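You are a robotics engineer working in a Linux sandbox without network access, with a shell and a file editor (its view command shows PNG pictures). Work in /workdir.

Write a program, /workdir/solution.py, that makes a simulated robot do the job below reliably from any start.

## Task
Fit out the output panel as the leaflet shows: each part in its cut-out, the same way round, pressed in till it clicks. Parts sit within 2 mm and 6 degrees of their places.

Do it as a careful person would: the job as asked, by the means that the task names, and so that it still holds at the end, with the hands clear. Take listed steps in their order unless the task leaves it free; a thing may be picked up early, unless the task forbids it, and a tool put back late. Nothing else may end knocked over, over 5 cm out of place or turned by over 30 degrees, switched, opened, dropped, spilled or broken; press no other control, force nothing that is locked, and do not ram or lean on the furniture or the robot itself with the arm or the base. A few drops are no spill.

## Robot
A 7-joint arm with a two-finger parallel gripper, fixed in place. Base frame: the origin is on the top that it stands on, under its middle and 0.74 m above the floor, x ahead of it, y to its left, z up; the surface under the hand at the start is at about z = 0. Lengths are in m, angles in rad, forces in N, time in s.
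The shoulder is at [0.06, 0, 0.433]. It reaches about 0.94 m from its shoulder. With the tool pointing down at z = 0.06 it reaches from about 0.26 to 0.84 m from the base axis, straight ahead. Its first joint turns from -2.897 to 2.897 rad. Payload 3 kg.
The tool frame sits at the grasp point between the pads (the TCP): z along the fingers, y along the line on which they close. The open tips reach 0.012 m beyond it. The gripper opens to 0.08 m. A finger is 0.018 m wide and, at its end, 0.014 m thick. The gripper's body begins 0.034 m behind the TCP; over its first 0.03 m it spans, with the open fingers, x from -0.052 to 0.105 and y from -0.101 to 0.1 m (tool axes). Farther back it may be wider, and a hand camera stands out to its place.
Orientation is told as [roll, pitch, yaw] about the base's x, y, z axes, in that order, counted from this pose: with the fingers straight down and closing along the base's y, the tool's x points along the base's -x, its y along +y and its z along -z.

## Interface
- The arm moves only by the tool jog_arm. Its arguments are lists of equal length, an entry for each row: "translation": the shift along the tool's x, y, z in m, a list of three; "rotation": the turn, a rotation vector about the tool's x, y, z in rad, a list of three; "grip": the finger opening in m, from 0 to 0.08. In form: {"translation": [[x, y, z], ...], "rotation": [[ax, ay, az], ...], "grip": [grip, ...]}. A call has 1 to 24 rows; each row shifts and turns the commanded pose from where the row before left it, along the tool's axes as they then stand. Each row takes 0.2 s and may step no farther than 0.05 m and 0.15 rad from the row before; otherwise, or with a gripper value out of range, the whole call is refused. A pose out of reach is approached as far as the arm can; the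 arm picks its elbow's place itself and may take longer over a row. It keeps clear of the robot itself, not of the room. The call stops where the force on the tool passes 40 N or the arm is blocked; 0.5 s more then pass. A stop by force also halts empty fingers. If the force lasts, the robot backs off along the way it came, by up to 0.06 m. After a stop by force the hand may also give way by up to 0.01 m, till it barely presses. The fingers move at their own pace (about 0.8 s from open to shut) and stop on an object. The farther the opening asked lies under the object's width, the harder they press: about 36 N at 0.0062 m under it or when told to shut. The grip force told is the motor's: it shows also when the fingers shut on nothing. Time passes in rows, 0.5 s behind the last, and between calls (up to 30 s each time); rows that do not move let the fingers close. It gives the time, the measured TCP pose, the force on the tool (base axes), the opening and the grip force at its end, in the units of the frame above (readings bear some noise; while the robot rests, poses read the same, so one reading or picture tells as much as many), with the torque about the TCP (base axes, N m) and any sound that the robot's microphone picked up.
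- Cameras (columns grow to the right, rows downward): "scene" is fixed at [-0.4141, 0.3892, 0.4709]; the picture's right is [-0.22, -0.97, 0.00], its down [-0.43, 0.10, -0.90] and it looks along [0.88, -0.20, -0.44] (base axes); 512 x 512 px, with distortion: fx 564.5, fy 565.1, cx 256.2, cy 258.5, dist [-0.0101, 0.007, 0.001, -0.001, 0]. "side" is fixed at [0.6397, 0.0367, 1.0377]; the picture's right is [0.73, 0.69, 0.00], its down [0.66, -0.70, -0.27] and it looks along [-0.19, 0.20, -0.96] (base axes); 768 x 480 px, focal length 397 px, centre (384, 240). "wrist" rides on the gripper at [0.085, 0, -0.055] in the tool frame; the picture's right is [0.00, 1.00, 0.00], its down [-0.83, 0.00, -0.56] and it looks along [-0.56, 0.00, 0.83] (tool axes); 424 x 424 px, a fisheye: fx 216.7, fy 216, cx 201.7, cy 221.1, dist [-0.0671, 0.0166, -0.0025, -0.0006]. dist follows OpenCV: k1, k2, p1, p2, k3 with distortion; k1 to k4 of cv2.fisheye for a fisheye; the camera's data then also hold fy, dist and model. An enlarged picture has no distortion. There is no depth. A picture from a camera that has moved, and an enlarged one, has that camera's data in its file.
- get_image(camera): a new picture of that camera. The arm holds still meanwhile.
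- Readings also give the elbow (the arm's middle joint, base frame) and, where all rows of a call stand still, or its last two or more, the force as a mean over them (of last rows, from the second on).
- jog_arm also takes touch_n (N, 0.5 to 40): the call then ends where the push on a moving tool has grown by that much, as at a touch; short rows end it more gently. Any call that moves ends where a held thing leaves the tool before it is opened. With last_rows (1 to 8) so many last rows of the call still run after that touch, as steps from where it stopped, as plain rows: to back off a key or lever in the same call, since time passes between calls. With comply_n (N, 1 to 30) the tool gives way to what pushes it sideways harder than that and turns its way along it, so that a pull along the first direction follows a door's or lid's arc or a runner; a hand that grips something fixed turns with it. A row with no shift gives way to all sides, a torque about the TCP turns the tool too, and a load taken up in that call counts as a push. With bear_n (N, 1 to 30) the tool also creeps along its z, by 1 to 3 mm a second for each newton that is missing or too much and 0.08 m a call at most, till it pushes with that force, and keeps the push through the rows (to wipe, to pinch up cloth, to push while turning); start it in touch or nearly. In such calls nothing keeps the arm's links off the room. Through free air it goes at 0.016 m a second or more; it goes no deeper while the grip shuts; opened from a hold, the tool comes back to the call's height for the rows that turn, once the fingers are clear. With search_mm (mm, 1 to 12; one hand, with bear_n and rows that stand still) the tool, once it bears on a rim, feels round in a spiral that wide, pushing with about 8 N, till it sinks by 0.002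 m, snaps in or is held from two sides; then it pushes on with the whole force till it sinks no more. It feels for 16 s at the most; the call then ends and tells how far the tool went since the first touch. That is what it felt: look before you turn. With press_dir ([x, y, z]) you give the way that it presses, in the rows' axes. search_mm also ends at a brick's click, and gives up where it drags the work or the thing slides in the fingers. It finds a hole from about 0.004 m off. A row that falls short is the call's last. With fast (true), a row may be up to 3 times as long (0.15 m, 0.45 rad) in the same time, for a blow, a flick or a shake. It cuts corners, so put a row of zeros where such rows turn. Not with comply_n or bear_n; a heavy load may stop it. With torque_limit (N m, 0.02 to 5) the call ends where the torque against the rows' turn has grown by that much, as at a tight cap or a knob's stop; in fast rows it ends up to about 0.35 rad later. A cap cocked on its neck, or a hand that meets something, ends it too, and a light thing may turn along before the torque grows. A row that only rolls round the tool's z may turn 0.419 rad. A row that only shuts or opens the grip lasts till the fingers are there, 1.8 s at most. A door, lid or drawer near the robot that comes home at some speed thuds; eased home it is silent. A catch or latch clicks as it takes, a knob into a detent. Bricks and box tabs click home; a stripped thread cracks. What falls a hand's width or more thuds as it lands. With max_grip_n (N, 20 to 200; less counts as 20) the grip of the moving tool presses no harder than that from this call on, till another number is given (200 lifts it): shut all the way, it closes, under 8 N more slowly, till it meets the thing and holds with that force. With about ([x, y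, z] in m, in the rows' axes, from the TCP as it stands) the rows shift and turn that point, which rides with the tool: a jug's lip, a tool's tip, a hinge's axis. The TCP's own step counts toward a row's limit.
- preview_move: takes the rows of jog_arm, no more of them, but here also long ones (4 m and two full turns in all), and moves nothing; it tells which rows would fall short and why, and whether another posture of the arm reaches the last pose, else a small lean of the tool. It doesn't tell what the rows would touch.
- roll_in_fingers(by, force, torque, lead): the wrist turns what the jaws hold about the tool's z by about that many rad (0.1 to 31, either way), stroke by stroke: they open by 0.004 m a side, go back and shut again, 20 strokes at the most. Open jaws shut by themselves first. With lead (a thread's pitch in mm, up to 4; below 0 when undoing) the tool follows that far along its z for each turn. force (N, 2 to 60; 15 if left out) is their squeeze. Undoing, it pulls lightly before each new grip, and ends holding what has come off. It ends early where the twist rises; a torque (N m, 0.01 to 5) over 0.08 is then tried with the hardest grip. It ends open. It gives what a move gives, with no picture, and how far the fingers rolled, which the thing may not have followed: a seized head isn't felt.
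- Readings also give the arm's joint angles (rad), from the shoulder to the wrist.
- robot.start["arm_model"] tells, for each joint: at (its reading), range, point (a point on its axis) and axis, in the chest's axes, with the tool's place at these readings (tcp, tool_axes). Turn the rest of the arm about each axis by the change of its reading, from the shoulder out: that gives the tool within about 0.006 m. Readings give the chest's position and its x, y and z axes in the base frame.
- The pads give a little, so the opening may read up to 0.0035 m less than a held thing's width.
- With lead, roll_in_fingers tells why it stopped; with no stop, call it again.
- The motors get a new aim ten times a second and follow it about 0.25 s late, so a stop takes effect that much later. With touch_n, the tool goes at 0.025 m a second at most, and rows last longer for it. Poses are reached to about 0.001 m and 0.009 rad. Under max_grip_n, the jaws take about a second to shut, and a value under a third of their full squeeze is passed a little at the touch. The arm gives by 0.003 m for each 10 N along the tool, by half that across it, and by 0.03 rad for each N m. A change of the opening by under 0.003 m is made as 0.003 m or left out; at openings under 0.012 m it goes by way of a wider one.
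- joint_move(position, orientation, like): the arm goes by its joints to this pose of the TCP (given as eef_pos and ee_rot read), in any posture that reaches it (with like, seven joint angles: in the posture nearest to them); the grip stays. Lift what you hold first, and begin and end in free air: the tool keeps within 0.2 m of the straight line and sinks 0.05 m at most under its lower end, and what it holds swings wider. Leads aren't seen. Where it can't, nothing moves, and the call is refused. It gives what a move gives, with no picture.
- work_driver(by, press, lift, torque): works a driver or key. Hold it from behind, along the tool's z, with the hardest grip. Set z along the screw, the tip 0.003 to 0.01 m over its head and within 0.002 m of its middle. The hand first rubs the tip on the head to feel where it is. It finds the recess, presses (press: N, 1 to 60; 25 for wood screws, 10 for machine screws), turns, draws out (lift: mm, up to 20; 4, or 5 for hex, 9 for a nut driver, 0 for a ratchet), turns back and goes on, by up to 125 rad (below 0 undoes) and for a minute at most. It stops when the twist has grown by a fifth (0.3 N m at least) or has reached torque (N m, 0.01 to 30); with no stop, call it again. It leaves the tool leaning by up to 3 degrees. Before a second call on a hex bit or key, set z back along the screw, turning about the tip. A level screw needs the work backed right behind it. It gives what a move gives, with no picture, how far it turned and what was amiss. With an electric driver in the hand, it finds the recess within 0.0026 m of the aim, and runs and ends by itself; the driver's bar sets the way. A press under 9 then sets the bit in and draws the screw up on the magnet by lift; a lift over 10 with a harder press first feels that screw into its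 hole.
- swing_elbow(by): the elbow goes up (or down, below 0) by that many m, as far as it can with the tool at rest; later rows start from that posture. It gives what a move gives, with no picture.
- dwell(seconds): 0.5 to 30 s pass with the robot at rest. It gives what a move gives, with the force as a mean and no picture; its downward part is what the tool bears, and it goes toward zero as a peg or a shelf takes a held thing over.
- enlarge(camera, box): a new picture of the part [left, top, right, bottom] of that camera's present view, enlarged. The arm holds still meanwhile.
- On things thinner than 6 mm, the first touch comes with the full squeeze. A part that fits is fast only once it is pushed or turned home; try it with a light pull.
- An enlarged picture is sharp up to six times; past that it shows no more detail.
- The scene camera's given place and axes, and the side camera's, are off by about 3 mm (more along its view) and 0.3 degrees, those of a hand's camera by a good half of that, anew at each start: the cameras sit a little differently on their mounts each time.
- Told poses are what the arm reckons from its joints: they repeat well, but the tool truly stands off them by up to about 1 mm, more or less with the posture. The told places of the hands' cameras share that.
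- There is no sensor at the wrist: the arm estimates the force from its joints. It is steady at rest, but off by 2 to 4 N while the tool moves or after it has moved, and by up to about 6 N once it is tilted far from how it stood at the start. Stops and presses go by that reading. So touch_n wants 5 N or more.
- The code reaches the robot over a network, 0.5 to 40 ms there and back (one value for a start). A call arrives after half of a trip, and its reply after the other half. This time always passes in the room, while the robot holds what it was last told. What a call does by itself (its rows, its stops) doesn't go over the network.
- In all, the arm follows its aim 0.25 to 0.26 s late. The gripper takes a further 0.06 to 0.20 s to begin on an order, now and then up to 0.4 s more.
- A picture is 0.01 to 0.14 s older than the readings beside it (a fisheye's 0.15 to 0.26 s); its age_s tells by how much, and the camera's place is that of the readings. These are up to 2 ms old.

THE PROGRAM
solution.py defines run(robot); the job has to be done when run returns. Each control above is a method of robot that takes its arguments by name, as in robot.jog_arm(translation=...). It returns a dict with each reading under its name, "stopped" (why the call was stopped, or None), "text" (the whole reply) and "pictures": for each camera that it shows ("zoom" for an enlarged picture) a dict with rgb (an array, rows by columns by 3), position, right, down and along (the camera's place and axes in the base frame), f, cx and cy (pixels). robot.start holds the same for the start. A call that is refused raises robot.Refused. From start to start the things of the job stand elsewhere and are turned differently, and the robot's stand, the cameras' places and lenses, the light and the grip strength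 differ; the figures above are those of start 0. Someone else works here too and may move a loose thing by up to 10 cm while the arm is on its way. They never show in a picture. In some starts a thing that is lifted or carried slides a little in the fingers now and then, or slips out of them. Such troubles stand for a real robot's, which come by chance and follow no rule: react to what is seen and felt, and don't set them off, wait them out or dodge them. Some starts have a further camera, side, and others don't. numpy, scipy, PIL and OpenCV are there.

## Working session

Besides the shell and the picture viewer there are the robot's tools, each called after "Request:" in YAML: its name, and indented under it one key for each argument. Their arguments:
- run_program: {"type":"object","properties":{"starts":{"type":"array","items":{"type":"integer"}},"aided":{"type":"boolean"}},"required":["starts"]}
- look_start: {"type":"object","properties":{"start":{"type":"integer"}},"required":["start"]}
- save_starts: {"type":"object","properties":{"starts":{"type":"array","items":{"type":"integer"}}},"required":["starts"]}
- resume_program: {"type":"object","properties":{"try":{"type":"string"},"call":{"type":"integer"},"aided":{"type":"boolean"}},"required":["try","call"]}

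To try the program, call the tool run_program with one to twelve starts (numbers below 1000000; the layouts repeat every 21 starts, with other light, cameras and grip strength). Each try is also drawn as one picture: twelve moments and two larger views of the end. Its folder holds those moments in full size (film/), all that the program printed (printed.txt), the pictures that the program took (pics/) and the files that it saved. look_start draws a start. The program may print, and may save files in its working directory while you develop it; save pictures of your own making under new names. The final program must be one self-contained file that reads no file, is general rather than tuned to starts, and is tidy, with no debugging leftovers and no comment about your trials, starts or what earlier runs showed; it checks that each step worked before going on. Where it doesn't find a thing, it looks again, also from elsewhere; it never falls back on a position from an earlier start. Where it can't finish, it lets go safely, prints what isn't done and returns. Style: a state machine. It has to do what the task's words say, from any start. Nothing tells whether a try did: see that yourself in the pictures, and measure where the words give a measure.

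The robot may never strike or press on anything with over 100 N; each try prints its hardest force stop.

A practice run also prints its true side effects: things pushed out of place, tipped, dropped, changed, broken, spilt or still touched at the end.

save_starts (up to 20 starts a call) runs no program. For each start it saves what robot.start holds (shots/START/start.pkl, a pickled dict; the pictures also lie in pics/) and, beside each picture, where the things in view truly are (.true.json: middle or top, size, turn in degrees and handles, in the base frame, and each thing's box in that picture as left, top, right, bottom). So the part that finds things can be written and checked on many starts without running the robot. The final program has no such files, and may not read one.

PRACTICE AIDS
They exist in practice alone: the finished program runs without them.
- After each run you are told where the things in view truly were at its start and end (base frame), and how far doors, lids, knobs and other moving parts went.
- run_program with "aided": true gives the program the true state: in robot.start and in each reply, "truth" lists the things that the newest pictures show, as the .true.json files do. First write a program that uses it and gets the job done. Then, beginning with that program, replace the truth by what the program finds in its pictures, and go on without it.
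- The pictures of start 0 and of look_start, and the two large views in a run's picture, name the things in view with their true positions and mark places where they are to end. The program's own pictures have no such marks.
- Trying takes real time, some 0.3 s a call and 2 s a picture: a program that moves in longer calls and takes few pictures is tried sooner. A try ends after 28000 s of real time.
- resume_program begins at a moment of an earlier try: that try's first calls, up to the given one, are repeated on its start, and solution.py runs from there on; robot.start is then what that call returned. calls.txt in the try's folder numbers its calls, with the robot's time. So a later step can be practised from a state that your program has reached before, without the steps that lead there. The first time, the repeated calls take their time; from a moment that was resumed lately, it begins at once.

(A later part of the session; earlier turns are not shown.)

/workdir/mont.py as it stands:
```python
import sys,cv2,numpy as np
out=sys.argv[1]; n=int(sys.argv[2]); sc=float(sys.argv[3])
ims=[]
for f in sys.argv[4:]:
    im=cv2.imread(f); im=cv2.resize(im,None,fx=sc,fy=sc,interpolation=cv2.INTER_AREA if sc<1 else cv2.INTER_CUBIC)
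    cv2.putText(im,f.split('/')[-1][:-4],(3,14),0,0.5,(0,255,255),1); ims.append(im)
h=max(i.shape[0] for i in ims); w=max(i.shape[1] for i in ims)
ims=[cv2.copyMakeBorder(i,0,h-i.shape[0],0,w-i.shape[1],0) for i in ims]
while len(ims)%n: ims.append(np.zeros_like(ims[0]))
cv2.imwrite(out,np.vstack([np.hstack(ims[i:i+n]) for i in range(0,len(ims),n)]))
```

Request:
run_program:
  starts: [207,208,209,210,211,212,213,214,215,216,217,218]

```text
start 207: the program ran to its end; ended at 937 s after 772 calls; force stops 0; side effects: none; picture: runs/058_start207/film.png
truly, at the start (base frame, m): mains outlet middle [0.332, 0.098, 0.028], turned 85.0 degrees; mains outlet middle [0.17, 0.217, 0.028], turned -143.0 degrees; volt meter middle [0.856, 0.034, 0.024], turned -20.0 degrees; charging module middle [0.869, 0.208, 0.015], turned 116.0 degrees; rocker switch middle [0.795, 0.195, 0.031], turned 0.0 degrees; reset breaker middle [0.759, 0.244, 0.024], turned -105.0 degrees; pilot lamp middle [0.839, 0.106, 0.022], turned 141.0 degrees; output panel middle [0.505, 0.14, 0.042], turned 0.0 degrees; output panel pallet middle [0.505, 0.14, 0.023], turned 0.0 degrees
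truly, at the end (base frame, m): mains outlet middle [0.415, 0.137, 0.038], turned 0.0 degrees; mains outlet middle [0.473, 0.137, 0.038], turned 0.0 degrees; volt meter middle [0.541, 0.161, 0.039], turned 0.0 degrees; charging module middle [0.541, 0.113, 0.037], turned 179.0 degrees; rocker switch middle [0.603, 0.159, 0.041], turned 0.0 degrees; reset breaker middle [0.585, 0.112, 0.04], turned -118.0 degrees; pilot lamp middle [0.614, 0.112, 0.041], turned -159.0 degrees; output panel middle [0.505, 0.139, 0.042], turned 0.0 degrees; output panel pallet middle [0.505, 0.14, 0.023], turned 0.0 degrees; panel leaflet middle [0.536, 0.381, 0.133], turned 0.0 degrees
Fitted: mains outlet
Fitted: mains outlet
Fitted: volt meter
Fitted: charging module
Fitted: rocker switch
Fitted: pilot lamp
Fitted: reset breaker
All parts are fitted.

start 208: the program ran to its end; ended at 902 s after 754 calls; force stops 1, the hardest at 42 N; side effects: none; picture: runs/058_start208/film.png
truly, at the start (base frame, m): mains outlet middle [0.223, 0.257, 0.028], turned 150.0 degrees; mains outlet middle [0.188, 0.171, 0.028], turned -59.0 degrees; volt meter middle [0.773, 0.258, 0.014], turned -74.0 degrees; charging module middle [0.666, 0.174, 0.023], turned -173.0 degrees; rocker switch middle [0.731, 0.427, 0.017], turned 87.0 degrees; reset breaker middle [0.758, 0.35, 0.01], turned -29.0 degrees; pilot lamp middle [0.565, 0.158, 0.008], turned 82.0 degrees; panel leaflet middle [0.407, 0.566, 0.133], turned -3.0 degrees; output panel middle [0.405, 0.29, 0.042], turned 0.0 degrees
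truly, at the end (base frame, m): mains outlet middle [0.315, 0.288, 0.038], turned 0.0 degrees; mains outlet middle [0.373, 0.288, 0.038], turned 0.0 degrees; volt meter middle [0.441, 0.311, 0.039], turned 0.0 degrees; charging module middle [0.441, 0.263, 0.037], turned -1.0 degrees; rocker switch middle [0.503, 0.309, 0.041], turned 0.0 degrees; reset breaker middle [0.485, 0.262, 0.04], turned 171.0 degrees; pilot lamp middle [0.514, 0.262, 0.041], turned -59.0 degrees; output panel middle [0.405, 0.289, 0.042], turned 0.0 degrees; output panel pallet middle [0.405, 0.29, 0.023], turned 0.0 degrees; panel leaflet middle [0.407, 0.566, 0.133], turned -3.0 degrees
Fitted: mains outlet
Fitted: mains outlet
Fitted: volt meter
Fitted: charging module
Fitted: rocker switch
Fitted: pilot lamp
Fitted: reset breaker
All parts are fitted.

start 209: the program ran to its end; ended at 859 s after 740 calls; force stops 0; side effects: none; picture: runs/058_start209/film.png
truly, at the start (base frame, m): mains outlet middle [0.11, 0.401, 0.028], turned -128.0 degrees; mains outlet middle [0.213, 0.191, 0.028], turned -62.0 degrees; volt meter middle [0.566, 0.193, 0.027], turned -42.0 degrees; charging module middle [0.628, 0.404, 0.024], turned 9.0 degrees; rocker switch middle [0.571, 0.283, 0.026], turned -180.0 degrees; reset breaker middle [0.687, 0.42, 0.017], turned -27.0 degrees; pilot lamp middle [0.789, 0.187, 0.008], turned 164.0 degrees; panel leaflet middle [0.381, 0.558, 0.133], turned -2.0 degrees; output panel middle [0.405, 0.29, 0.042], turned 0.0 degrees; output panel pallet middle [0.405, 0.29, 0.023], turned 0.0 degrees
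truly, at the end (base frame, m): mains outlet middle [0.315, 0.288, 0.038], turned 0.0 degrees; mains outlet middle [0.373, 0.288, 0.038], turned 0.0 degrees; volt meter middle [0.441, 0.312, 0.039], turned 0.0 degrees; charging module middle [0.441, 0.264, 0.037], turned 179.0 degrees; rocker switch middle [0.503, 0.309, 0.041], turned 0.0 degrees; reset breaker middle [0.485, 0.262, 0.04], turned -108.0 degrees; pilot lamp middle [0.514, 0.262, 0.041], turned -100.0 degrees; output panel middle [0.405, 0.29, 0.042], turned 0.0 degrees; output panel pallet middle [0.405, 0.29, 0.023], turned 0.0 degrees; panel leaflet middle [0.381, 0.558, 0.133], turned -2.0 degrees
Fitted: mains outlet
Fitted: mains outlet
Fitted: volt meter
Fitted: charging module
Fitted: rocker switch
Fitted: pilot lamp
Fitted: reset breaker
All parts are fitted.

start 210: the program ran to its end; ended at 791 s after 696 calls; force stops 0; side effects: none; picture: runs/058_start210/film.png
truly, at the start (base frame, m): mains outlet middle [0.049, 0.336, 0.023], turned 165.0 degrees; mains outlet middle [0.272, 0.14, 0.021], turned 101.0 degrees; volt meter middle [0.773, 0.179, 0.014], turned 67.0 degrees; charging module middle [0.639, 0.173, 0.024], turned -24.0 degrees; rocker switch middle [0.695, 0.345, 0.031], turned 0.0 degrees; reset breaker middle [0.623, 0.422, 0.017], turned 23.0 degrees; pilot lamp middle [0.732, 0.392, 0.022], turned 16.0 degrees; output panel middle [0.405, 0.29, 0.042], turned 0.0 degrees; output panel pallet middle [0.405, 0.29, 0.023], turned 0.0 degrees; panel leaflet middle [0.362, 0.571, 0.133], turned -2.0 degrees
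truly, at the end (base frame, m): mains outlet middle [0.315, 0.288, 0.038], turned 0.0 degrees; mains outlet middle [0.373, 0.288, 0.038], turned 0.0 degrees; volt meter middle [0.441, 0.312, 0.039], turned 0.0 degrees; charging module middle [0.441, 0.264, 0.037], turned 179.0 degrees; rocker switch middle [0.503, 0.31, 0.041], turned -1.0 degrees; reset breaker middle [0.485, 0.263, 0.04], turned -104.0 degrees; pilot lamp middle [0.514, 0.262, 0.041], turned 160.0 degrees; output panel middle [0.405, 0.29, 0.042], turned 0.0 degrees; output panel pallet middle [0.405, 0.29, 0.023], turned 0.0 degrees; panel leaflet middle [0.362, 0.571, 0.133], turned -2.0 degrees
Fitted: mains outlet
Fitted: mains outlet
Fitted: volt meter
Fitted: charging module
Fitted: rocker switch
Fitted: pilot lamp
Fitted: reset breaker
All parts are fitted.

start 211: the program ran to its end; ended at 776 s after 676 calls; force stops 0; side effects: none; picture: runs/058_start211/film.png
truly, at the start (base frame, m): mains outlet middle [0.25, 0.319, 0.025], turned 55.0 degrees; mains outlet middle [0.167, 0.274, 0.028], turned 178.0 degrees; volt meter middle [0.752, 0.072, 0.027], turned 106.0 degrees; charging module middle [0.637, 0.031, 0.01], turned 172.0 degrees; rocker switch middle [0.711, 0.334, 0.017], turned 97.0 degrees; reset breaker middle [0.834, 0.058, 0.017], turned -158.0 degrees; pilot lamp middle [0.788, 0.348, 0.008], turned 82.0 degrees; output panel middle [0.505, 0.19, 0.042], turned 0.0 degrees; output panel pallet middle [0.505, 0.19, 0.023], turned 0.0 degrees; panel leaflet middle [0.515, 0.459, 0.133], turned 0.0 degrees
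truly, at the end (base frame, m): mains outlet middle [0.473, 0.187, 0.038], turned 0.0 degrees; mains outlet middle [0.415, 0.187, 0.038], turned 0.0 degrees; volt meter middle [0.541, 0.211, 0.039], turned 0.0 degrees; charging module middle [0.541, 0.163, 0.037], turned 1.0 degrees; rocker switch middle [0.603, 0.209, 0.041], turned 0.0 degrees; reset breaker middle [0.585, 0.162, 0.04], turned -76.0 degrees; pilot lamp middle [0.614, 0.162, 0.041], turned 128.0 degrees; output panel middle [0.505, 0.189, 0.042], turned 0.0 degrees; output panel pallet middle [0.505, 0.19, 0.023], turned 0.0 degrees; panel leaflet middle [0.515, 0.459, 0.133], turned 0.0 degrees
Fitted: mains outlet
Fitted: mains outlet
Fitted: volt meter
Fitted: charging module
Fitted: rocker switch
Fitted: pilot lamp
Fitted: reset breaker
All parts are fitted.

start 212: the program ran to its end; ended at 891 s after 743 calls; force stops 0; side effects: none; picture: runs/058_start212/film.png
truly, at the start (base frame, m): mains outlet middle [0.271, 0.097, 0.028], turned 138.0 degrees; mains outlet middle [0.247, -0.042, 0.028], turned -45.0 degrees; volt meter middle [0.654, -0.308, 0.027], turned -45.0 degrees; charging module middle [0.597, -0.53, 0.015], turned -20.0 degrees; rocker switch middle [0.766, -0.393, 0.014], turned -63.0 degrees; reset breaker middle [0.499, -0.348, 0.024], turned 131.0 degrees; pilot lamp middle [0.682, -0.473, 0.008], turned -85.0 degrees; output panel middle [0.456, -0.187, 0.042], turned -45.0 degrees; panel leaflet middle [0.634, 0.016, 0.133], turned -49.0 degrees; output panel pallet middle [0.456, -0.187, 0.023], turned -45.0 degrees
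truly, at the end (base frame, m): mains outlet middle [0.391, -0.125, 0.038], turned -45.0 degrees; mains outlet middle [0.432, -0.166, 0.038], turned -45.0 degrees; volt meter middle [0.497, -0.197, 0.039], turned -45.0 degrees; charging module middle [0.463, -0.231, 0.037], turned 136.0 degrees; rocker switch middle [0.539, -0.243, 0.041], turned -45.0 degrees; reset breaker middle [0.493, -0.263, 0.04], turned 162.0 degrees; pilot lamp middle [0.514, -0.284, 0.041], turned 73.0 degrees; output panel middle [0.456, -0.187, 0.042], turned -45.0 degrees; output panel pallet middle [0.456, -0.187, 0.023], turned -45.0 degrees; panel leaflet middle [0.634, 0.016, 0.133], turned -49.0 degrees
Fitted: mains outlet
Fitted: mains outlet
Fitted: volt meter
Fitted: charging module
Fitted: rocker switch
Fitted: pilot lamp
Fitted: reset breaker
All parts are fitted.

start 213: the program ran to its end; ended at 1181 s after 960 calls; force stops 0; side effects: none; picture: runs/058_start213/film.png
truly, at the start (base frame, m): mains outlet middle [0.2, 0.373, 0.023], turned -56.0 degrees; mains outlet middle [0.121, 0.277, 0.028], turned 179.0 degrees; volt meter middle [0.74, 0.109, 0.023], turned 98.0 degrees; charging module middle [0.818, 0.205, 0.015], turned 89.0 degrees; rocker switch middle [0.628, 0.128, 0.026], turned 66.0 degrees; reset breaker middle [0.681, 0.052, 0.01], turned -62.0 degrees; pilot lamp middle [0.804, 0.142, 0.015], turned -78.0 degrees; output panel middle [0.455, 0.24, 0.042], turned 0.0 degrees; output panel pallet middle [0.455, 0.24, 0.023], turned 0.0 degrees
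truly, at the end (base frame, m): mains outlet middle [0.365, 0.238, 0.038], turned 0.0 degrees; mains outlet middle [0.423, 0.238, 0.038], turned 0.0 degrees; volt meter middle [0.491, 0.262, 0.039], turned 0.0 degrees; charging module middle [0.491, 0.214, 0.037], turned -180.0 degrees; rocker switch middle [0.553, 0.26, 0.041], turned -1.0 degrees; reset breaker middle [0.535, 0.213, 0.04], turned -155.0 degrees; pilot lamp middle [0.564, 0.213, 0.041], turned -106.0 degrees; output panel middle [0.455, 0.24, 0.042], turned 0.0 degrees; output panel pallet middle [0.455, 0.24, 0.023], turned 0.0 degrees; panel leaflet middle [0.538, 0.495, 0.133], turned 4.0 degrees
Fitted: mains outlet
Fitted: mains outlet
Fitted: volt meter
Fitted: charging module
Fitted: rocker switch
Fitted: pilot lamp
Fitted: reset breaker
All parts are fitted.

start 214: the program ran to its end; ended at 882 s after 759 calls; force stops 0; side effects: none; picture: runs/058_start214/film.png
truly, at the start (base frame, m): mains outlet middle [0.296, -0.054, 0.028], turned -67.0 degrees; mains outlet middle [0.283, 0.064, 0.028], turned -45.0 degrees; volt meter middle [0.815, -0.278, 0.014], turned -115.0 degrees; charging module middle [0.736, -0.162, 0.024], turned -82.0 degrees; rocker switch middle [0.735, -0.247, 0.031], turned -45.0 degrees; reset breaker middle [0.582, -0.224, 0.024], turned -134.0 degrees; pilot lamp middle [0.585, -0.364, 0.008], turned -126.0 degrees; output panel middle [0.491, -0.081, 0.042], turned -45.0 degrees; output panel pallet middle [0.491, -0.081, 0.023], turned -45.0 degrees; panel leaflet middle [0.734, 0.06, 0.133], turned -44.0 degrees
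truly, at the end (base frame, m): mains outlet middle [0.467, -0.06, 0.038], turned -45.0 degrees; mains outlet middle [0.426, -0.019, 0.038], turned -45.0 degrees; volt meter middle [0.532, -0.091, 0.039], turned -45.0 degrees; charging module middle [0.498, -0.125, 0.037], turned 135.0 degrees; rocker switch middle [0.574, -0.137, 0.041], turned -45.0 degrees; reset breaker middle [0.528, -0.157, 0.04], turned 20.0 degrees; pilot lamp middle [0.549, -0.178, 0.041], turned -46.0 degrees; output panel middle [0.491, -0.081, 0.042], turned -45.0 degrees; output panel pallet middle [0.491, -0.081, 0.023], turned -45.0 degrees; panel leaflet middle [0.734, 0.06, 0.133], turned -44.0 degrees
Fitted: mains outlet
Fitted: mains outlet
Fitted: volt meter
Fitted: charging module
Fitted: rocker switch
Fitted: pilot lamp
Fitted: reset breaker
All parts are fitted.

start 215: the program ran to its end; ended at 807 s after 700 calls; force stops 0; side effects: none; picture: runs/058_start215/film.png
truly, at the start (base frame, m): mains outlet middle [0.196, 0.249, 0.021], turned -40.0 degrees; mains outlet middle [0.077, 0.308, 0.028], turned 156.0 degrees; volt meter middle [0.324, 0.561, 0.027], turned -41.0 degrees; charging module middle [0.298, 0.736, 0.024], turned 142.0 degrees; rocker switch middle [0.353, 0.7, 0.031], turned 45.0 degrees; reset breaker middle [0.419, 0.692, 0.024], turned -147.0 degrees; pilot lamp middle [0.383, 0.503, 0.022], turned 17.0 degrees; output panel middle [0.187, 0.456, 0.042], turned 45.0 degrees; output panel pallet middle [0.187, 0.456, 0.023], turned 45.0 degrees; panel leaflet middle [0.007, 0.651, 0.133], turned 49.0 degrees
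truly, at the end (base frame, m): mains outlet middle [0.166, 0.432, 0.038], turned 45.0 degrees; mains outlet middle [0.125, 0.391, 0.038], turned 45.0 degrees; volt meter middle [0.197, 0.497, 0.039], turned 45.0 degrees; charging module middle [0.23, 0.463, 0.037], turned -135.0 degrees; rocker switch middle [0.242, 0.54, 0.041], turned 44.0 degrees; reset breaker middle [0.262, 0.494, 0.04], turned -76.0 degrees; pilot lamp middle [0.283, 0.514, 0.041], turned -86.0 degrees; output panel middle [0.187, 0.456, 0.042], turned 45.0 degrees; output panel pallet middle [0.187, 0.456, 0.023], turned 45.0 degrees; panel leaflet middle [0.007, 0.651, 0.133], turned 49.0 degrees
Fitted: mains outlet
Fitted: mains outlet
Fitted: volt meter
Fitted: charging module
Fitted: rocker switch
Fitted: pilot lamp
Fitted: reset breaker
All parts are fitted.

start 216: the program ran to its end; ended at 851 s after 736 calls; force stops 0; side effects: none; picture: runs/058_start216/film.png
truly, at the start (base frame, m): mains outlet middle [0.139, 0.294, 0.028], turned -43.0 degrees; mains outlet middle [0.277, 0.151, 0.028], turned -59.0 degrees; volt meter middle [0.572, 0.078, 0.027], turned 129.0 degrees; charging module middle [0.82, 0.192, 0.017], turned -81.0 degrees; rocker switch middle [0.692, 0.305, 0.026], turned 0.0 degrees; reset breaker middle [0.858, 0.102, 0.01], turned 20.0 degrees; pilot lamp middle [0.789, 0.294, 0.022], turned 177.0 degrees; output panel middle [0.455, 0.19, 0.042], turned 0.0 degrees; output panel pallet middle [0.455, 0.19, 0.023], turned 0.0 degrees
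truly, at the end (base frame, m): mains outlet middle [0.423, 0.188, 0.038], turned 0.0 degrees; mains outlet middle [0.365, 0.188, 0.038], turned 0.0 degrees; volt meter middle [0.491, 0.212, 0.039], turned 0.0 degrees; charging module middle [0.491, 0.164, 0.037], turned 1.0 degrees; rocker switch middle [0.553, 0.21, 0.041], turned 0.0 degrees; reset breaker middle [0.535, 0.163, 0.04], turned -164.0 degrees; pilot lamp middle [0.564, 0.163, 0.041], turned -134.0 degrees; output panel middle [0.455, 0.19, 0.042], turned 0.0 degrees; output panel pallet middle [0.455, 0.19, 0.023], turned 0.0 degrees; panel leaflet middle [0.483, 0.474, 0.133], turned -1.0 degrees
Fitted: mains outlet
Fitted: mains outlet
Fitted: volt meter
Fitted: charging module
Fitted: rocker switch
Fitted: pilot lamp
Fitted: reset breaker
All parts are fitted.

start 217: the program ran to its end; ended at 965 s after 800 calls; force stops 0; side effects: none; picture: runs/058_start217/film.png
truly, at the start (base frame, m): mains outlet middle [0.27, 0.158, 0.024], turned -153.0 degrees; mains outlet middle [0.286, 0.234, 0.028], turned 80.0 degrees; volt meter middle [0.655, 0.18, 0.027], turned 159.0 degrees; charging module middle [0.807, 0.231, 0.015], turned -91.0 degrees; rocker switch middle [0.785, 0.404, 0.026], turned -55.0 degrees; reset breaker middle [0.567, 0.206, 0.024], turned 80.0 degrees; pilot lamp middle [0.808, 0.163, 0.008], turned -88.0 degrees; output panel middle [0.455, 0.29, 0.042], turned 0.0 degrees; output panel pallet middle [0.455, 0.29, 0.023], turned 0.0 degrees; panel leaflet middle [0.513, 0.544, 0.133], turned -5.0 degrees
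truly, at the end (base frame, m): mains outlet middle [0.423, 0.288, 0.038], turned 0.0 degrees; mains outlet middle [0.365, 0.288, 0.038], turned 0.0 degrees; volt meter middle [0.491, 0.312, 0.039], turned 0.0 degrees; charging module middle [0.491, 0.264, 0.037], turned -1.0 degrees; rocker switch middle [0.553, 0.31, 0.041], turned 0.0 degrees; reset breaker middle [0.535, 0.263, 0.04], turned -109.0 degrees; pilot lamp middle [0.564, 0.263, 0.041], turned 142.0 degrees; output panel middle [0.455, 0.29, 0.042], turned 0.0 degrees; output panel pallet middle [0.455, 0.29, 0.023], turned 0.0 degrees; panel leaflet middle [0.513, 0.544, 0.133], turned -5.0 degrees
Fitted: mains outlet
Fitted: mains outlet
Fitted: volt meter
Fitted: charging module
Fitted: rocker switch
Fitted: pilot lamp
Fitted: reset breaker
All parts are fitted.

start 218: the program ran to its end; ended at 885 s after 743 calls; force stops 0; side effects: none; picture: runs/058_start218/film.png
truly, at the start (base frame, m): mains outlet middle [0.326, 0.121, 0.028], turned -158.0 degrees; mains outlet middle [0.348, -0.006, 0.021], turned 169.0 degrees; volt meter middle [0.75, 0.272, 0.022], turned -46.0 degrees; charging module middle [0.676, 0.098, 0.024], turned 85.0 degrees; rocker switch middle [0.863, 0.158, 0.017], turned 31.0 degrees; reset breaker middle [0.665, -0.046, 0.01], turned 102.0 degrees; pilot lamp middle [0.793, -0.03, 0.008], turned 52.0 degrees
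truly, at the end (base frame, m): mains outlet middle [0.415, 0.138, 0.038], turned 0.0 degrees; mains outlet middle [0.473, 0.138, 0.038], turned 0.0 degrees; volt meter middle [0.541, 0.162, 0.039], turned 0.0 degrees; charging module middle [0.541, 0.114, 0.037], turned -179.0 degrees; rocker switch middle [0.603, 0.16, 0.041], turned 0.0 degrees; reset breaker middle [0.585, 0.113, 0.04], turned -19.0 degrees; pilot lamp middle [0.614, 0.113, 0.041], turned 152.0 degrees; output panel middle [0.505, 0.14, 0.042], turned 0.0 degrees; output panel pallet middle [0.505, 0.14, 0.023], turned 0.0 degrees; panel leaflet middle [0.474, 0.393, 0.133], turned 1.0 degrees
Fitted: mains outlet
Fitted: mains outlet
Fitted: volt meter
Fitted: charging module
Fitted: rocker switch
Fitted: pilot lamp
Fitted: reset breaker
All parts are fitted.
```

```bash
cd /workdir && ls runs/058_start208 runs/058_start208/film; grep -n -i "stop" runs/058_start208/calls.txt | head -20; head -5 runs/058_start208/calls.txt | cut -c1-300
```

```text
runs/058_start208:
calls.txt
film
film.png
pics
printed.txt
solution.py

runs/058_start208/film:
00_0s.png
01_43s.png
02_81s.png
03_114s.png
04_168s.png
05_211s.png
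06_296s.png
07_366s.png
08_505s.png
09_697s.png
10_773s.png
11_902s.png
1 1.2 s jog_arm
2 2.3 s dwell
3 2.3 s get_image
4 4.8 s joint_move
5 5.8 s dwell
```

View /workdir/runs/058_start208/film.png

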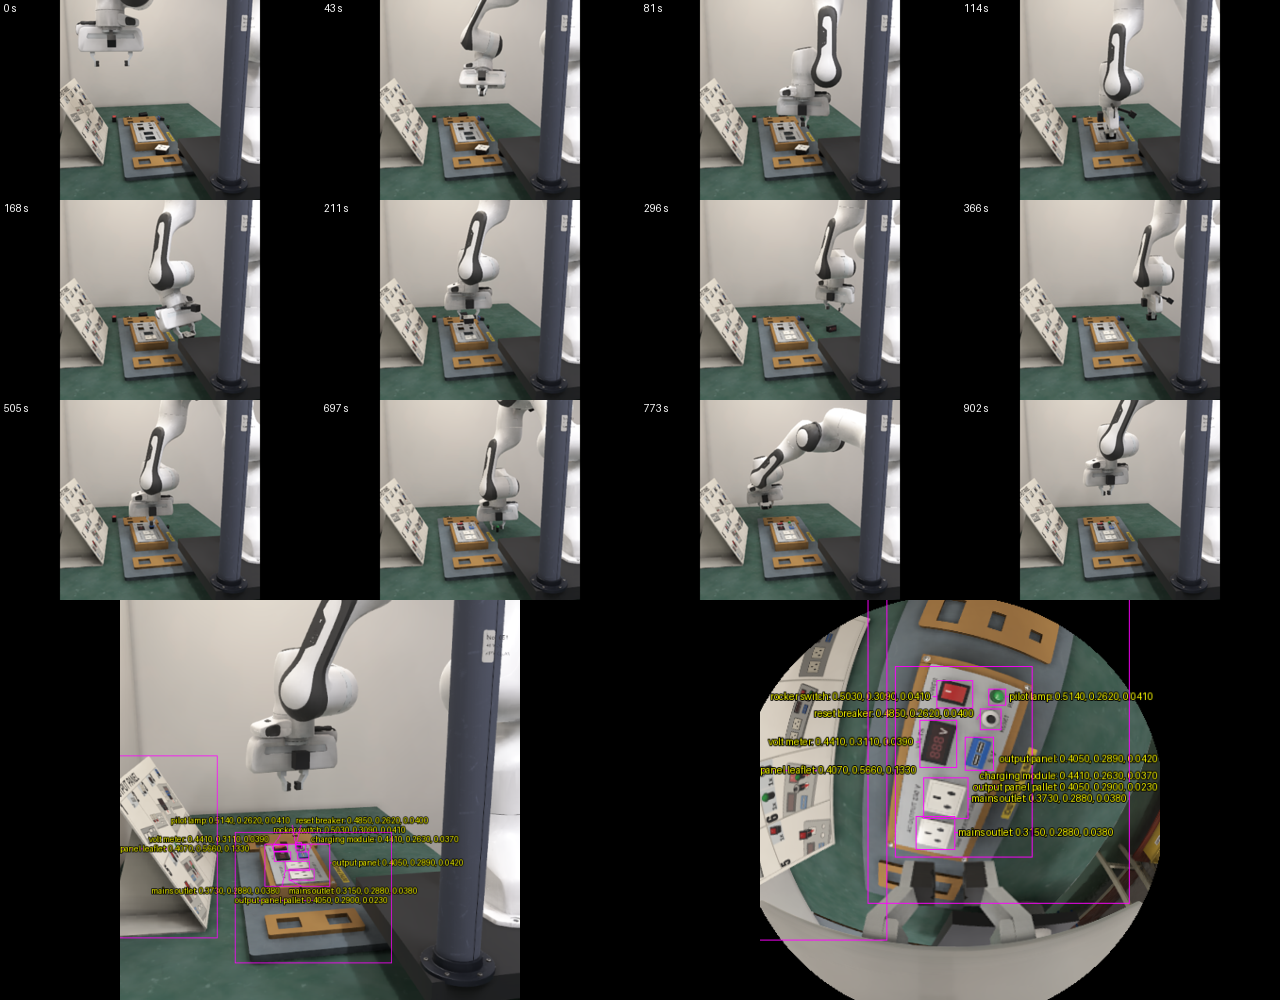

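```bash
cd /workdir && ls runs/058_start208/pics | tail -8; ls runs/058_start208/pics | wc -l; cat dev/stub.py; sed -n 1,60p dev/pics.py
```

```text
801_zoom.json
801_zoom.png
802_zoom.json
802_zoom.png
805_zoom.json
805_zoom.png
806_zoom.json
806_zoom.png
356
import sys; sys.path.insert(0,'/workdir/dev')
import live
def run(robot): live.go(robot,keep=('find_in_hand','still_there','sits_right','panel','plan','interpret'))
import sys,glob,subprocess
d=sys.argv[1]; lo=[tuple(map(int,a.split('-'))) for a in sys.argv[3:]]
calls=[l.split() for l in open(d+'/calls.txt')]
en=[int(c[0]) for c in calls if c[3]=='enlarge']; Z=sorted(glob.glob(d+'/pics/*_zoom.png'),key=lambda f:int(f.split('/')[-1].split('_')[0])); assert len(en)==len(Z),(len(en),len(Z))
F=[(n,f) for n,f in zip(en,Z) if any(a<=n<=b for a,b in lo)]
print([(n,f.split('/')[-1][:-9]) for n,f in F])
subprocess.run(['python','/workdir/mont.py','/workdir/v/a.png','6',sys.argv[2],*[f for n,f in F]])
```

```bash
cd /workdir && cat src/60_arm.py
```

```text
# ---------------------------------------------------------------------------------------------
# Moving the arm and taking pictures
# ---------------------------------------------------------------------------------------------

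TRAVEL_ROOM = 12 * MM
SEATING_FORCE = 15.0        # N, enough once a part has snapped in


def room_to_move(joints, bulk, obstacles):
    """For each posture, the least gap between the obstacles and the arm with `bulk` on its tool."""
    return np.minimum(clearance(bulk.at(tool_pose(joints)), obstacles), clearance(arm_boxes(joints), obstacles))


def joint_path(start, end):
    return np.linspace(start, end, int(length(end - start) / 0.02) + 2)


def high_stops(ends):
    """Postures to go by that lie over the ends of a move or high above the bench, and their tolls."""
    near = np.repeat(ends, 3, 0)
    lifted, cost = best_postures(raised(tool_pose(near), np.tile([0.04, 0.1, 0.2], 2)), near)
    tucked = [[heading, lean, 0, elbow, 0, wrist, end[6]]
              for heading in (*(ends[:, 0] + ends[:, 2]), -0.8, 0, 0.8) for end in ends
              for lean, elbow, wrist in ((0.1, 2.0, 1.0), (-0.2, 2.5, 0.85), (-0.6, 2.65, 1.1))]
    stops = np.vstack([lifted[np.isfinite(cost)], tucked])
    return stops, np.zeros(len(stops))


def low_stops(ends):
    """Postures to go by from which a part that slips does not fall far, and their tolls."""
    share, outward, height = grid(np.linspace(0, 1, 5), [-0.06, 0, 0.07, 0.15], [0.12, 0.15, 0.19]).T
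    near = ends[0] + np.outer(share, ends[1] - ends[0])
    tools, places = tool_pose(near), tool_pose(ends)[:, :3, 3] * (1 - Z)
    places = places[0] + np.outer(share, places[1] - places[0])
    tools[:, :3, 3] = places + outward[:, None] * unit(places) + np.outer(height, Z)
    stops, cost = best_postures(tools, near)
    return stops[np.isfinite(cost)], (10 * (height - 0.1) + 2 * np.abs(outward))[np.isfinite(cost)]


def routes(start, goal, bulk, obstacles, stops_for):
    """Yields clear ways between two postures as lists of postures, the shortest first.

    Near an end that is tight itself a way may be as tight, and it may leave a box that the arm's
    own coarse boxes overlap at the outset.
    """
    obstacles = obstacles.only([clearance(arm_boxes(start[None]), obstacles.only([i]))[0] > 0
                                for i in range(len(obstacles.halves))])
    ends = np.array([start, goal])
    end_room = room_to_move(ends, bulk, obstacles)

    def is_clear(path):
        needed = (end_room - 2 * MM + 0.04 * length(path[:, None] - ends)).min(1)
        return room_to_move(path, bulk, obstacles) >= np.minimum(needed, TRAVEL_ROOM)

    stops, tolls = stops_for(ends)
    free = is_clear(stops)
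    stops = np.vstack([ends, stops[free]])
    costs = length(stops[:, None] - stops) + 0.3 + np.r_[0, 0, tolls[free]]
    checked = set()
    for _ in range(150):
        before = dijkstra(costs, indices=1, return_predecessors=True)[1]
        if before[0] < 0:
            return
        way = [0]
        while way[-1] != 1:
            way.append(before[way[-1]])
        for leg in zip(way, way[1:]):
            if leg not in checked and not is_clear(joint_path(*stops[list(leg)])).all():
                break
            checked.add(leg)
        else:
            yield stops[way[1:]]
            leg = tuple(way[:2])
        costs[leg] = costs[leg[::-1]] = np.inf


def pieces(start, end):
    """Postures that cut a move by joints into parts in which the tool stays near a straight line."""
    path = tool_pose(np.linspace(start, end, 13))[:, :3, 3]
    bulge = length(path - np.linspace(path[0], path[-1], 13)).max()
    sag = min(path[0, 2], path[-1, 2]) - path[:, 2].min()
    if bulge < 0.12 and sag < 0.03:
        return [end]
    return pieces(start, (start + end) / 2) + pieces((start + end) / 2, end)


class Arm:
    """The robot's controls in terms of poses.  `aim` is the pose last commanded."""

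    def __init__(self, robot):
        self.robot = robot
        self.mount = np.eye(4)
        self.load = None
        self.snaps = 0
        self.read(robot.start)
        self.aim, self.grip = self.pose, FULL_OPENING
        self.lens = View(robot.start['pictures']['wrist'], self.mount, self.opening)

    def read(self, reply):
        self.reply = reply
        self.pose = make_pose(Rotation.from_euler('xyz', reply['ee_rot']).as_matrix() @ TOOL_DOWN, reply['eef_pos'])
        self.joints = np.array(reply['joint angles'])
        self.opening = reply['opening']
        self.force = np.array(reply['wrist_force'])
        self.snaps += any(sound in str(reply.get('heard')) for sound in ('snap', 'click'))

    @property
    def bulk(self):
        """The hand and what it holds, in the tool's frame."""
        return Boxes.join([HAND_BOXES, finger_boxes(self.opening)] + ([self.load] if self.load else []))

    def line(self, goal, step=0.02, **options):
        """Moves the tool along a straight line; tells whether it got to the end."""
        distance, angle = pose_gap(self.aim, goal)
        count = int(max(1, np.ceil(distance / step), np.ceil(angle / 0.1)))
        twist = turn_vector(self.aim[:3, :3].T @ goal[:3, :3]) / count
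        stride = (goal[:3, 3] - self.aim[:3, 3]) / count
        shifts = (stride @ (self.aim[:3, :3] @ turn(np.outer(np.arange(count), twist)))).tolist()
        for first in range(0, count, 24):
            rows = shifts[first:first + 24]
            self.read(self.robot.jog_arm(translation=rows, rotation=[twist.tolist()] * len(rows),
                                         grip=[self.grip] * len(rows), **options))
            if self.reply['stopped'] or 'out of reach' in self.reply['text']:
                self.aim = self.pose
                return False
        self.aim = goal
        return True

    def set_grip(self, opening, **options):
        self.grip = float(np.clip(opening, 0, FULL_OPENING))
        self.read(self.robot.jog_arm(translation=[[0, 0, 0]], rotation=[[0, 0, 0]], grip=[self.grip], **options))

    def feel_for_hole(self):
        """Bears down lightly and feels round till what the hand holds sinks in."""
        self.read(self.robot.jog_arm(translation=[[0, 0, 0]] * 2, rotation=[[0, 0, 0]] * 2, grip=[self.grip] * 2,
                                     bear_n=10, search_mm=4, press_dir=(-self.pose[2, :3]).tolist()))
        self.aim = self.pose

    def push_down(self, lowest, force, wobble=0.0):
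        """Goes down in small steps till the tool is at the lowest height or bears with the force.

        The arm bends aside under load, which would jam a part, so the aim goes with any side force.
        """
        spot, snaps, depth, aside = self.aim, self.snaps, 1.5 * MM, np.zeros(3)
        going = self.line(raised(spot, -depth))
        idle = self.force
        for step in range(40):
            load, left = self.force - idle, self.pose[2, 3] - lowest
            enough = min(force, 37 - idle[2], SEATING_FORCE if self.snaps > snaps else np.inf)
            if not going or left < 0.5 * MM or load[2] > enough:
                return
            touching = length(load) > 4
            aside += touching * 0.15 * MM * load + 0.3 * (spot - self.pose)[:3, 3]
            aside = np.clip(aside * (1 - Z), -4 * MM, 4 * MM)
            depth += min(1.1 * MM if touching else 2 * MM, left)
            going = self.line(shift(aside + touching * wobble * about_z(2.4 * step) @ X - depth * Z) @ spot)

    def ease_off(self):
        """Takes the load off the tool where it stands."""
        if pose_gap(self.aim, self.pose)[0] > 1 * MM:
            self.line(make_pose(self.aim[:3, :3], self.pose[:3, 3]))

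    def settle(self):
        self.read(self.robot.dwell(seconds=0.5))

    def swing(self, joints):
        """Moves by joints, in halves where the robot finds no way at once; tells whether it got there."""
        ahead = pieces(self.joints, joints)
        while ahead:
            goal = tool_pose(ahead[0])
            angles = Rotation.from_matrix(goal[:3, :3] @ TOOL_DOWN).as_euler('xyz')
            try:
                self.read(self.robot.joint_move(position=goal[:3, 3].tolist(), orientation=angles.tolist(),
                                                like=ahead[0].tolist()))
            except self.robot.Refused:
                if length(ahead[0] - self.joints) < 0.3 or len(ahead) > 12:
                    return False
                ahead.insert(0, (self.joints + ahead[0]) / 2)
                continue
            self.aim = self.pose if self.reply['stopped'] else goal
            if self.reply['stopped']:
                return False
            ahead.pop(0)
        return True

    def travel(self, joints, obstacles):
        """Goes to a posture round the obstacles, low down with a load; tells whether the arm got there."""
        low_tries = 2 if self.load else 0
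        for attempt in range(low_tries + 3):
            low, high = (routes(self.joints, joints, self.bulk, obstacles, stops) for stops in (low_stops, high_stops))
            way = next(islice(chain(islice(low, low_tries), high), attempt, None), None)
            if way is None:
                return False
            if all(self.swing(posture) for posture in way):
                return True
            if self.reply['stopped']:
                return False
        return False

    def overview(self):
        """The whole picture of the hand's camera."""
        self.settle()
        return View(self.robot.get_image(camera='wrist')['pictures']['wrist'], self.mount, self.opening)

    def close_up(self, point, radius):
        """An enlarged picture of a ball round a point."""
        self.lens.pose = self.pose @ CAMERA_IN_TOOL @ self.mount
        ball = carry(invert(self.lens.pose), point + radius * sphere_points(60))
        plane = np.clip(ball[:, :2] / np.maximum(ball[:, 2:], 1e-3), -1.7, 1.7)
        frame = grid(*np.linspace(plane.min(0), plane.max(0), 7).T, [1.0])
        u, v = self.lens.project(carry(self.lens.pose, frame)).T.reshape(2, 7, 7) + 0.5
        low, high = np.array([u[0].max(), v[:, 0].max()]), np.array([u[-1].min(), v[:, -1].min()])
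        half = np.maximum((high - low) / 2, 16)
        middle = np.clip((low + high) / 2, half, self.lens.size - half)
        box = [int(round(edge)) for edge in (*(middle - half), *(middle + half))]
        return View(self.robot.enlarge(camera='wrist', box=box)['pictures']['zoom'], self.mount, self.opening)

    def look_round(self, bench, spots, radius, distance, slants):
        """Close-ups of the spots from as many places as there are slants, well apart."""
        spots = np.array(spots)
        target = spots.mean(0)
        azimuth, slant, far = grid(np.arange(0, 360, 15) * DEG, np.array([5, 20, 35, 48, 60]) * DEG, [1, 1.3, 1.7]).T
        level = about_z(azimuth) @ TOOL_DOWN
        sight = (level @ about_y(-slant))[:, :, 2]
        eyes = target - (distance * far)[:, None] * sight
        over_fingers = max(0, (length(spots - target).max() + radius) / distance - 0.3)
        axes = level @ about_y(CAMERA_SLANT - slant - 0.8 * over_fingers) @ CAMERA_IN_TOOL[:3, :3]
        joints, cost = best_postures(make_pose(axes, eyes) @ invert(CAMERA_IN_TOOL))
        obstacles = bench.obstacles()
        cost = 0.25 * cost + 0.8 * (far - 1)
        cost[room_to_move(joints, self.bulk, obstacles) < 1.5 * TRAVEL_ROOM] = np.inf
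        ring = (0.7 if len(spots) > 1 else 0.25) * radius * np.array([X, Y, -X, -Y, 0 * Z])
        in_sight = bench.in_sight(eyes, (spots[:, None] + ring).reshape(-1, 3))
        wanted, apart = np.ones(in_sight.shape[1]), np.full(len(cost), 55 * DEG)
        views, slants = [], list(slants)
        for _ in range(len(slants) + 4):
            total = (cost + 0.05 * length(joints - self.joints) + 0.7 * np.abs(slant - slants[0] * DEG)
                     - 1.3 * apart - 2.5 * in_sight @ wanted / wanted.sum())
            best = total.argmin()
            if not np.isfinite(total[best]):
                break
            cost[best] = np.inf
            if self.travel(joints[best], obstacles):
                self.settle()
                views += [self.close_up(spot, radius) for spot in spots]
                apart = np.minimum(apart, angle_between(sight, sight[best]))
                wanted[in_sight[best]] *= 0.4
                slants.pop(0)
                if not slants:
                    break
        return views
```

```bash
cd /workdir && cat mont.py; F=""; for s in $(seq 207 218); do F="$F $(ls runs/058_start$s/pics/*_zoom.png | sort -t/ -k4 -n | tail -2 | tr '\n' ' ')"; done; python mont.py v/a.png 6 300 $F; python - <<'E'
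import numpy as np
# truth at the end, from the run's reply: pallet/panel centre, turn, and the seven parts
T={
207:((.505,.139),0,[(.415,.137,.038,0),(.473,.137,.038,0),(.541,.161,.039,0),(.541,.113,.037,179),(.603,.159,.041,0),(.585,.112,.04,None),(.614,.112,.041,None)]),
208:((.405,.289),0,[(.315,.288,.038,0),(.373,.288,.038,0),(.441,.311,.039,0),(.441,.263,.037,-1),(.503,.309,.041,0),(.485,.262,.04,None),(.514,.262,.041,None)]),
209:((.405,.29),0,[(.315,.288,.038,0),(.373,.288,.038,0),(.441,.312,.039,0),(.441,.264,.037,179),(.503,.309,.041,0),(.485,.262,.04,None),(.514,.262,.041,None)]),
210:((.405,.29),0,[(.315,.288,.038,0),(.373,.288,.038,0),(.441,.312,.039,0),(.441,.264,.037,179),(.503,.31,.041,-1),(.485,.263,.04,None),(.514,.262,.041,None)]),
211:((.505,.189),0,[(.415,.187,.038,0),(.473,.187,.038,0),(.541,.211,.039,0),(.541,.163,.037,1),(.603,.209,.041,0),(.585,.162,.04,None),(.614,.162,.041,None)]),
212:((.456,-.187),-45,[(.391,-.125,.038,-45),(.432,-.166,.038,-45),(.497,-.197,.039,-45),(.463,-.231,.037,136),(.539,-.243,.041,-45),(.493,-.263,.04,None),(.514,-.284,.041,None)]),
213:((.455,.24),0,[(.365,.238,.038,0),(.423,.238,.038,0),(.491,.262,.039,0),(.491,.214,.037,-180),(.553,.26,.041,-1),(.535,.213,.04,None),(.564,.213,.041,None)]),
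214:((.491,-.081),-45,[(.426,-.019,.038,-45),(.467,-.06,.038,-45),(.532,-.091,.039,-45),(.498,-.125,.037,135),(.574,-.137,.041,-45),(.528,-.157,.04,None),(.549,-.178,.041,None)]),
215:((.187,.456),45,[(.125,.391,.038,45),(.166,.432,.038,45),(.197,.497,.039,45),(.23,.463,.037,-135),(.242,.54,.041,44),(.262,.494,.04,None),(.283,.514,.041,None)]),
216:((.455,.19),0,[(.365,.188,.038,0),(.423,.188,.038,0),(.491,.212,.039,0),(.491,.164,.037,1),(.553,.21,.041,0),(.535,.163,.04,None),(.564,.163,.041,None)]),
217:((.455,.29),0,[(.365,.288,.038,0),(.423,.288,.038,0),(.491,.312,.039,0),(.491,.264,.037,-1),(.553,.31,.041,0),(.535,.263,.04,None),(.564,.263,.041,None)]),
218:((.505,.14),0,[(.415,.138,.038,0),(.473,.138,.038,0),(.541,.162,.039,0),(.541,.114,.037,-179),(.603,.16,.041,0),(.585,.113,.04,None),(.614,.113,.041,None)])}
S=np.array([(-90,-2,38),(-32,-2,38),(36,22,39),(36,-26,37),(98,20,41),(80,-27,40),(109,-27,41)])
for s,(c,a,P) in T.items():
    r=np.radians(a);R=np.array([[np.cos(r),np.sin(r)],[-np.sin(r),np.cos(r)]])
    e=[np.hypot(*(R@(np.array(p[:2])-c)*1e3-q[:2])) for p,q in zip(P,S)]
    dz=[p[2]*1e3-q[2] for p,q in zip(P,S)]
    da=[abs((p[3]-a+(90 if i==3 else 180))%(180 if i==3 else 360)-(90 if i==3 else 180)) for i,p in enumerate(P) if p[3] is not None]
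    print(s,'xy %.1f mm'%max(e),'z %.1f mm'%max(map(abs,dz)),'turn',max(da))
E
```

```text
import sys,cv2,numpy as np
out=sys.argv[1]; n=int(sys.argv[2]); sc=float(sys.argv[3])
ims=[]
for f in sys.argv[4:]:
    im=cv2.imread(f); im=cv2.resize(im,None,fx=sc,fy=sc,interpolation=cv2.INTER_AREA if sc<1 else cv2.INTER_CUBIC)
    cv2.putText(im,f.split('/')[-1][:-4],(3,14),0,0.5,(0,255,255),1); ims.append(im)
h=max(i.shape[0] for i in ims); w=max(i.shape[1] for i in ims)
ims=[cv2.copyMakeBorder(i,0,h-i.shape[0],0,w-i.shape[1],0) for i in ims]
while len(ims)%n: ims.append(np.zeros_like(ims[0]))
cv2.imwrite(out,np.vstack([np.hstack(ims[i:i+n]) for i in range(0,len(ims),n)]))
207 xy 0.0 mm z 0.0 mm turn 1
208 xy 1.0 mm z 0.0 mm turn 1
209 xy 1.0 mm z 0.0 mm turn 1
210 xy 1.0 mm z 0.0 mm turn 1
211 xy 0.0 mm z 0.0 mm turn 1
212 xy 1.0 mm z 0.0 mm turn 1
213 xy 0.0 mm z 0.0 mm turn 1
214 xy 1.0 mm z 0.0 mm turn 0
215 xy 0.8 mm z 0.0 mm turn 1
216 xy 0.0 mm z 0.0 mm turn 1
217 xy 0.0 mm z 0.0 mm turn 1
218 xy 0.0 mm z 0.0 mm turn 1Traceback (most recent call last):
  File "/workdir/mont.py", line 5, in <module>
    im=cv2.imread(f); im=cv2.resize(im,None,fx=sc,fy=sc,interpolation=cv2.INTER_AREA if sc<1 else cv2.INTER_CUBIC)
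                         ~~~~~~~~~~^^^^^^^^^^^^^^^^^^^^^^^^^^^^^^^^^^^^^^^^^^^^^^^^^^^^^^^^^^^^^^^^^^^^^^^^^^^^^^^
cv2.error: OpenCV(4.12.0) /io/opencv/modules/core/src/alloc.cpp:73: error: (-4:Insufficient memory) Failed to allocate 48539520000 bytes in function 'OutOfMemoryError'
```

View /workdir/v/a.png

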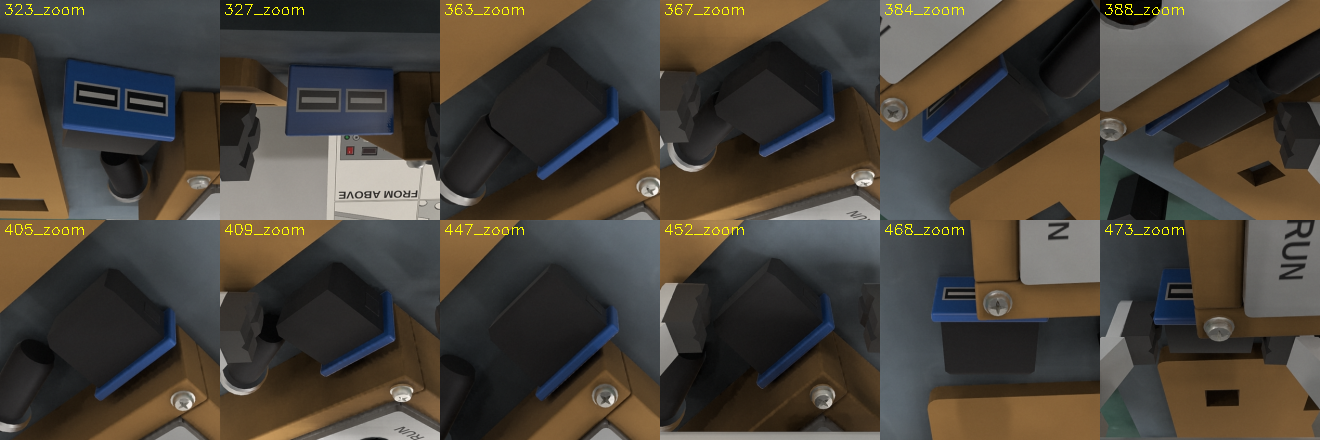

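```bash
cd /workdir && python - <<'E'
import glob,cv2,numpy as np
ims=[]
for s in range(207,219):
    Z=sorted(glob.glob(f'runs/058_start{s}/pics/*_zoom.png'),key=lambda f:int(f.split('/')[-1].split('_')[0]))
    for f in Z[-2:]:
        im=cv2.resize(cv2.imread(f),(260,260),interpolation=cv2.INTER_AREA); cv2.putText(im,str(s),(3,16),0,0.6,(0,255,255),2); ims.append(im)
cv2.imwrite('v/end058.png',np.vstack([np.hstack(ims[i:i+6]) for i in range(0,24,6)]))
E
```

```text
(no output)
```

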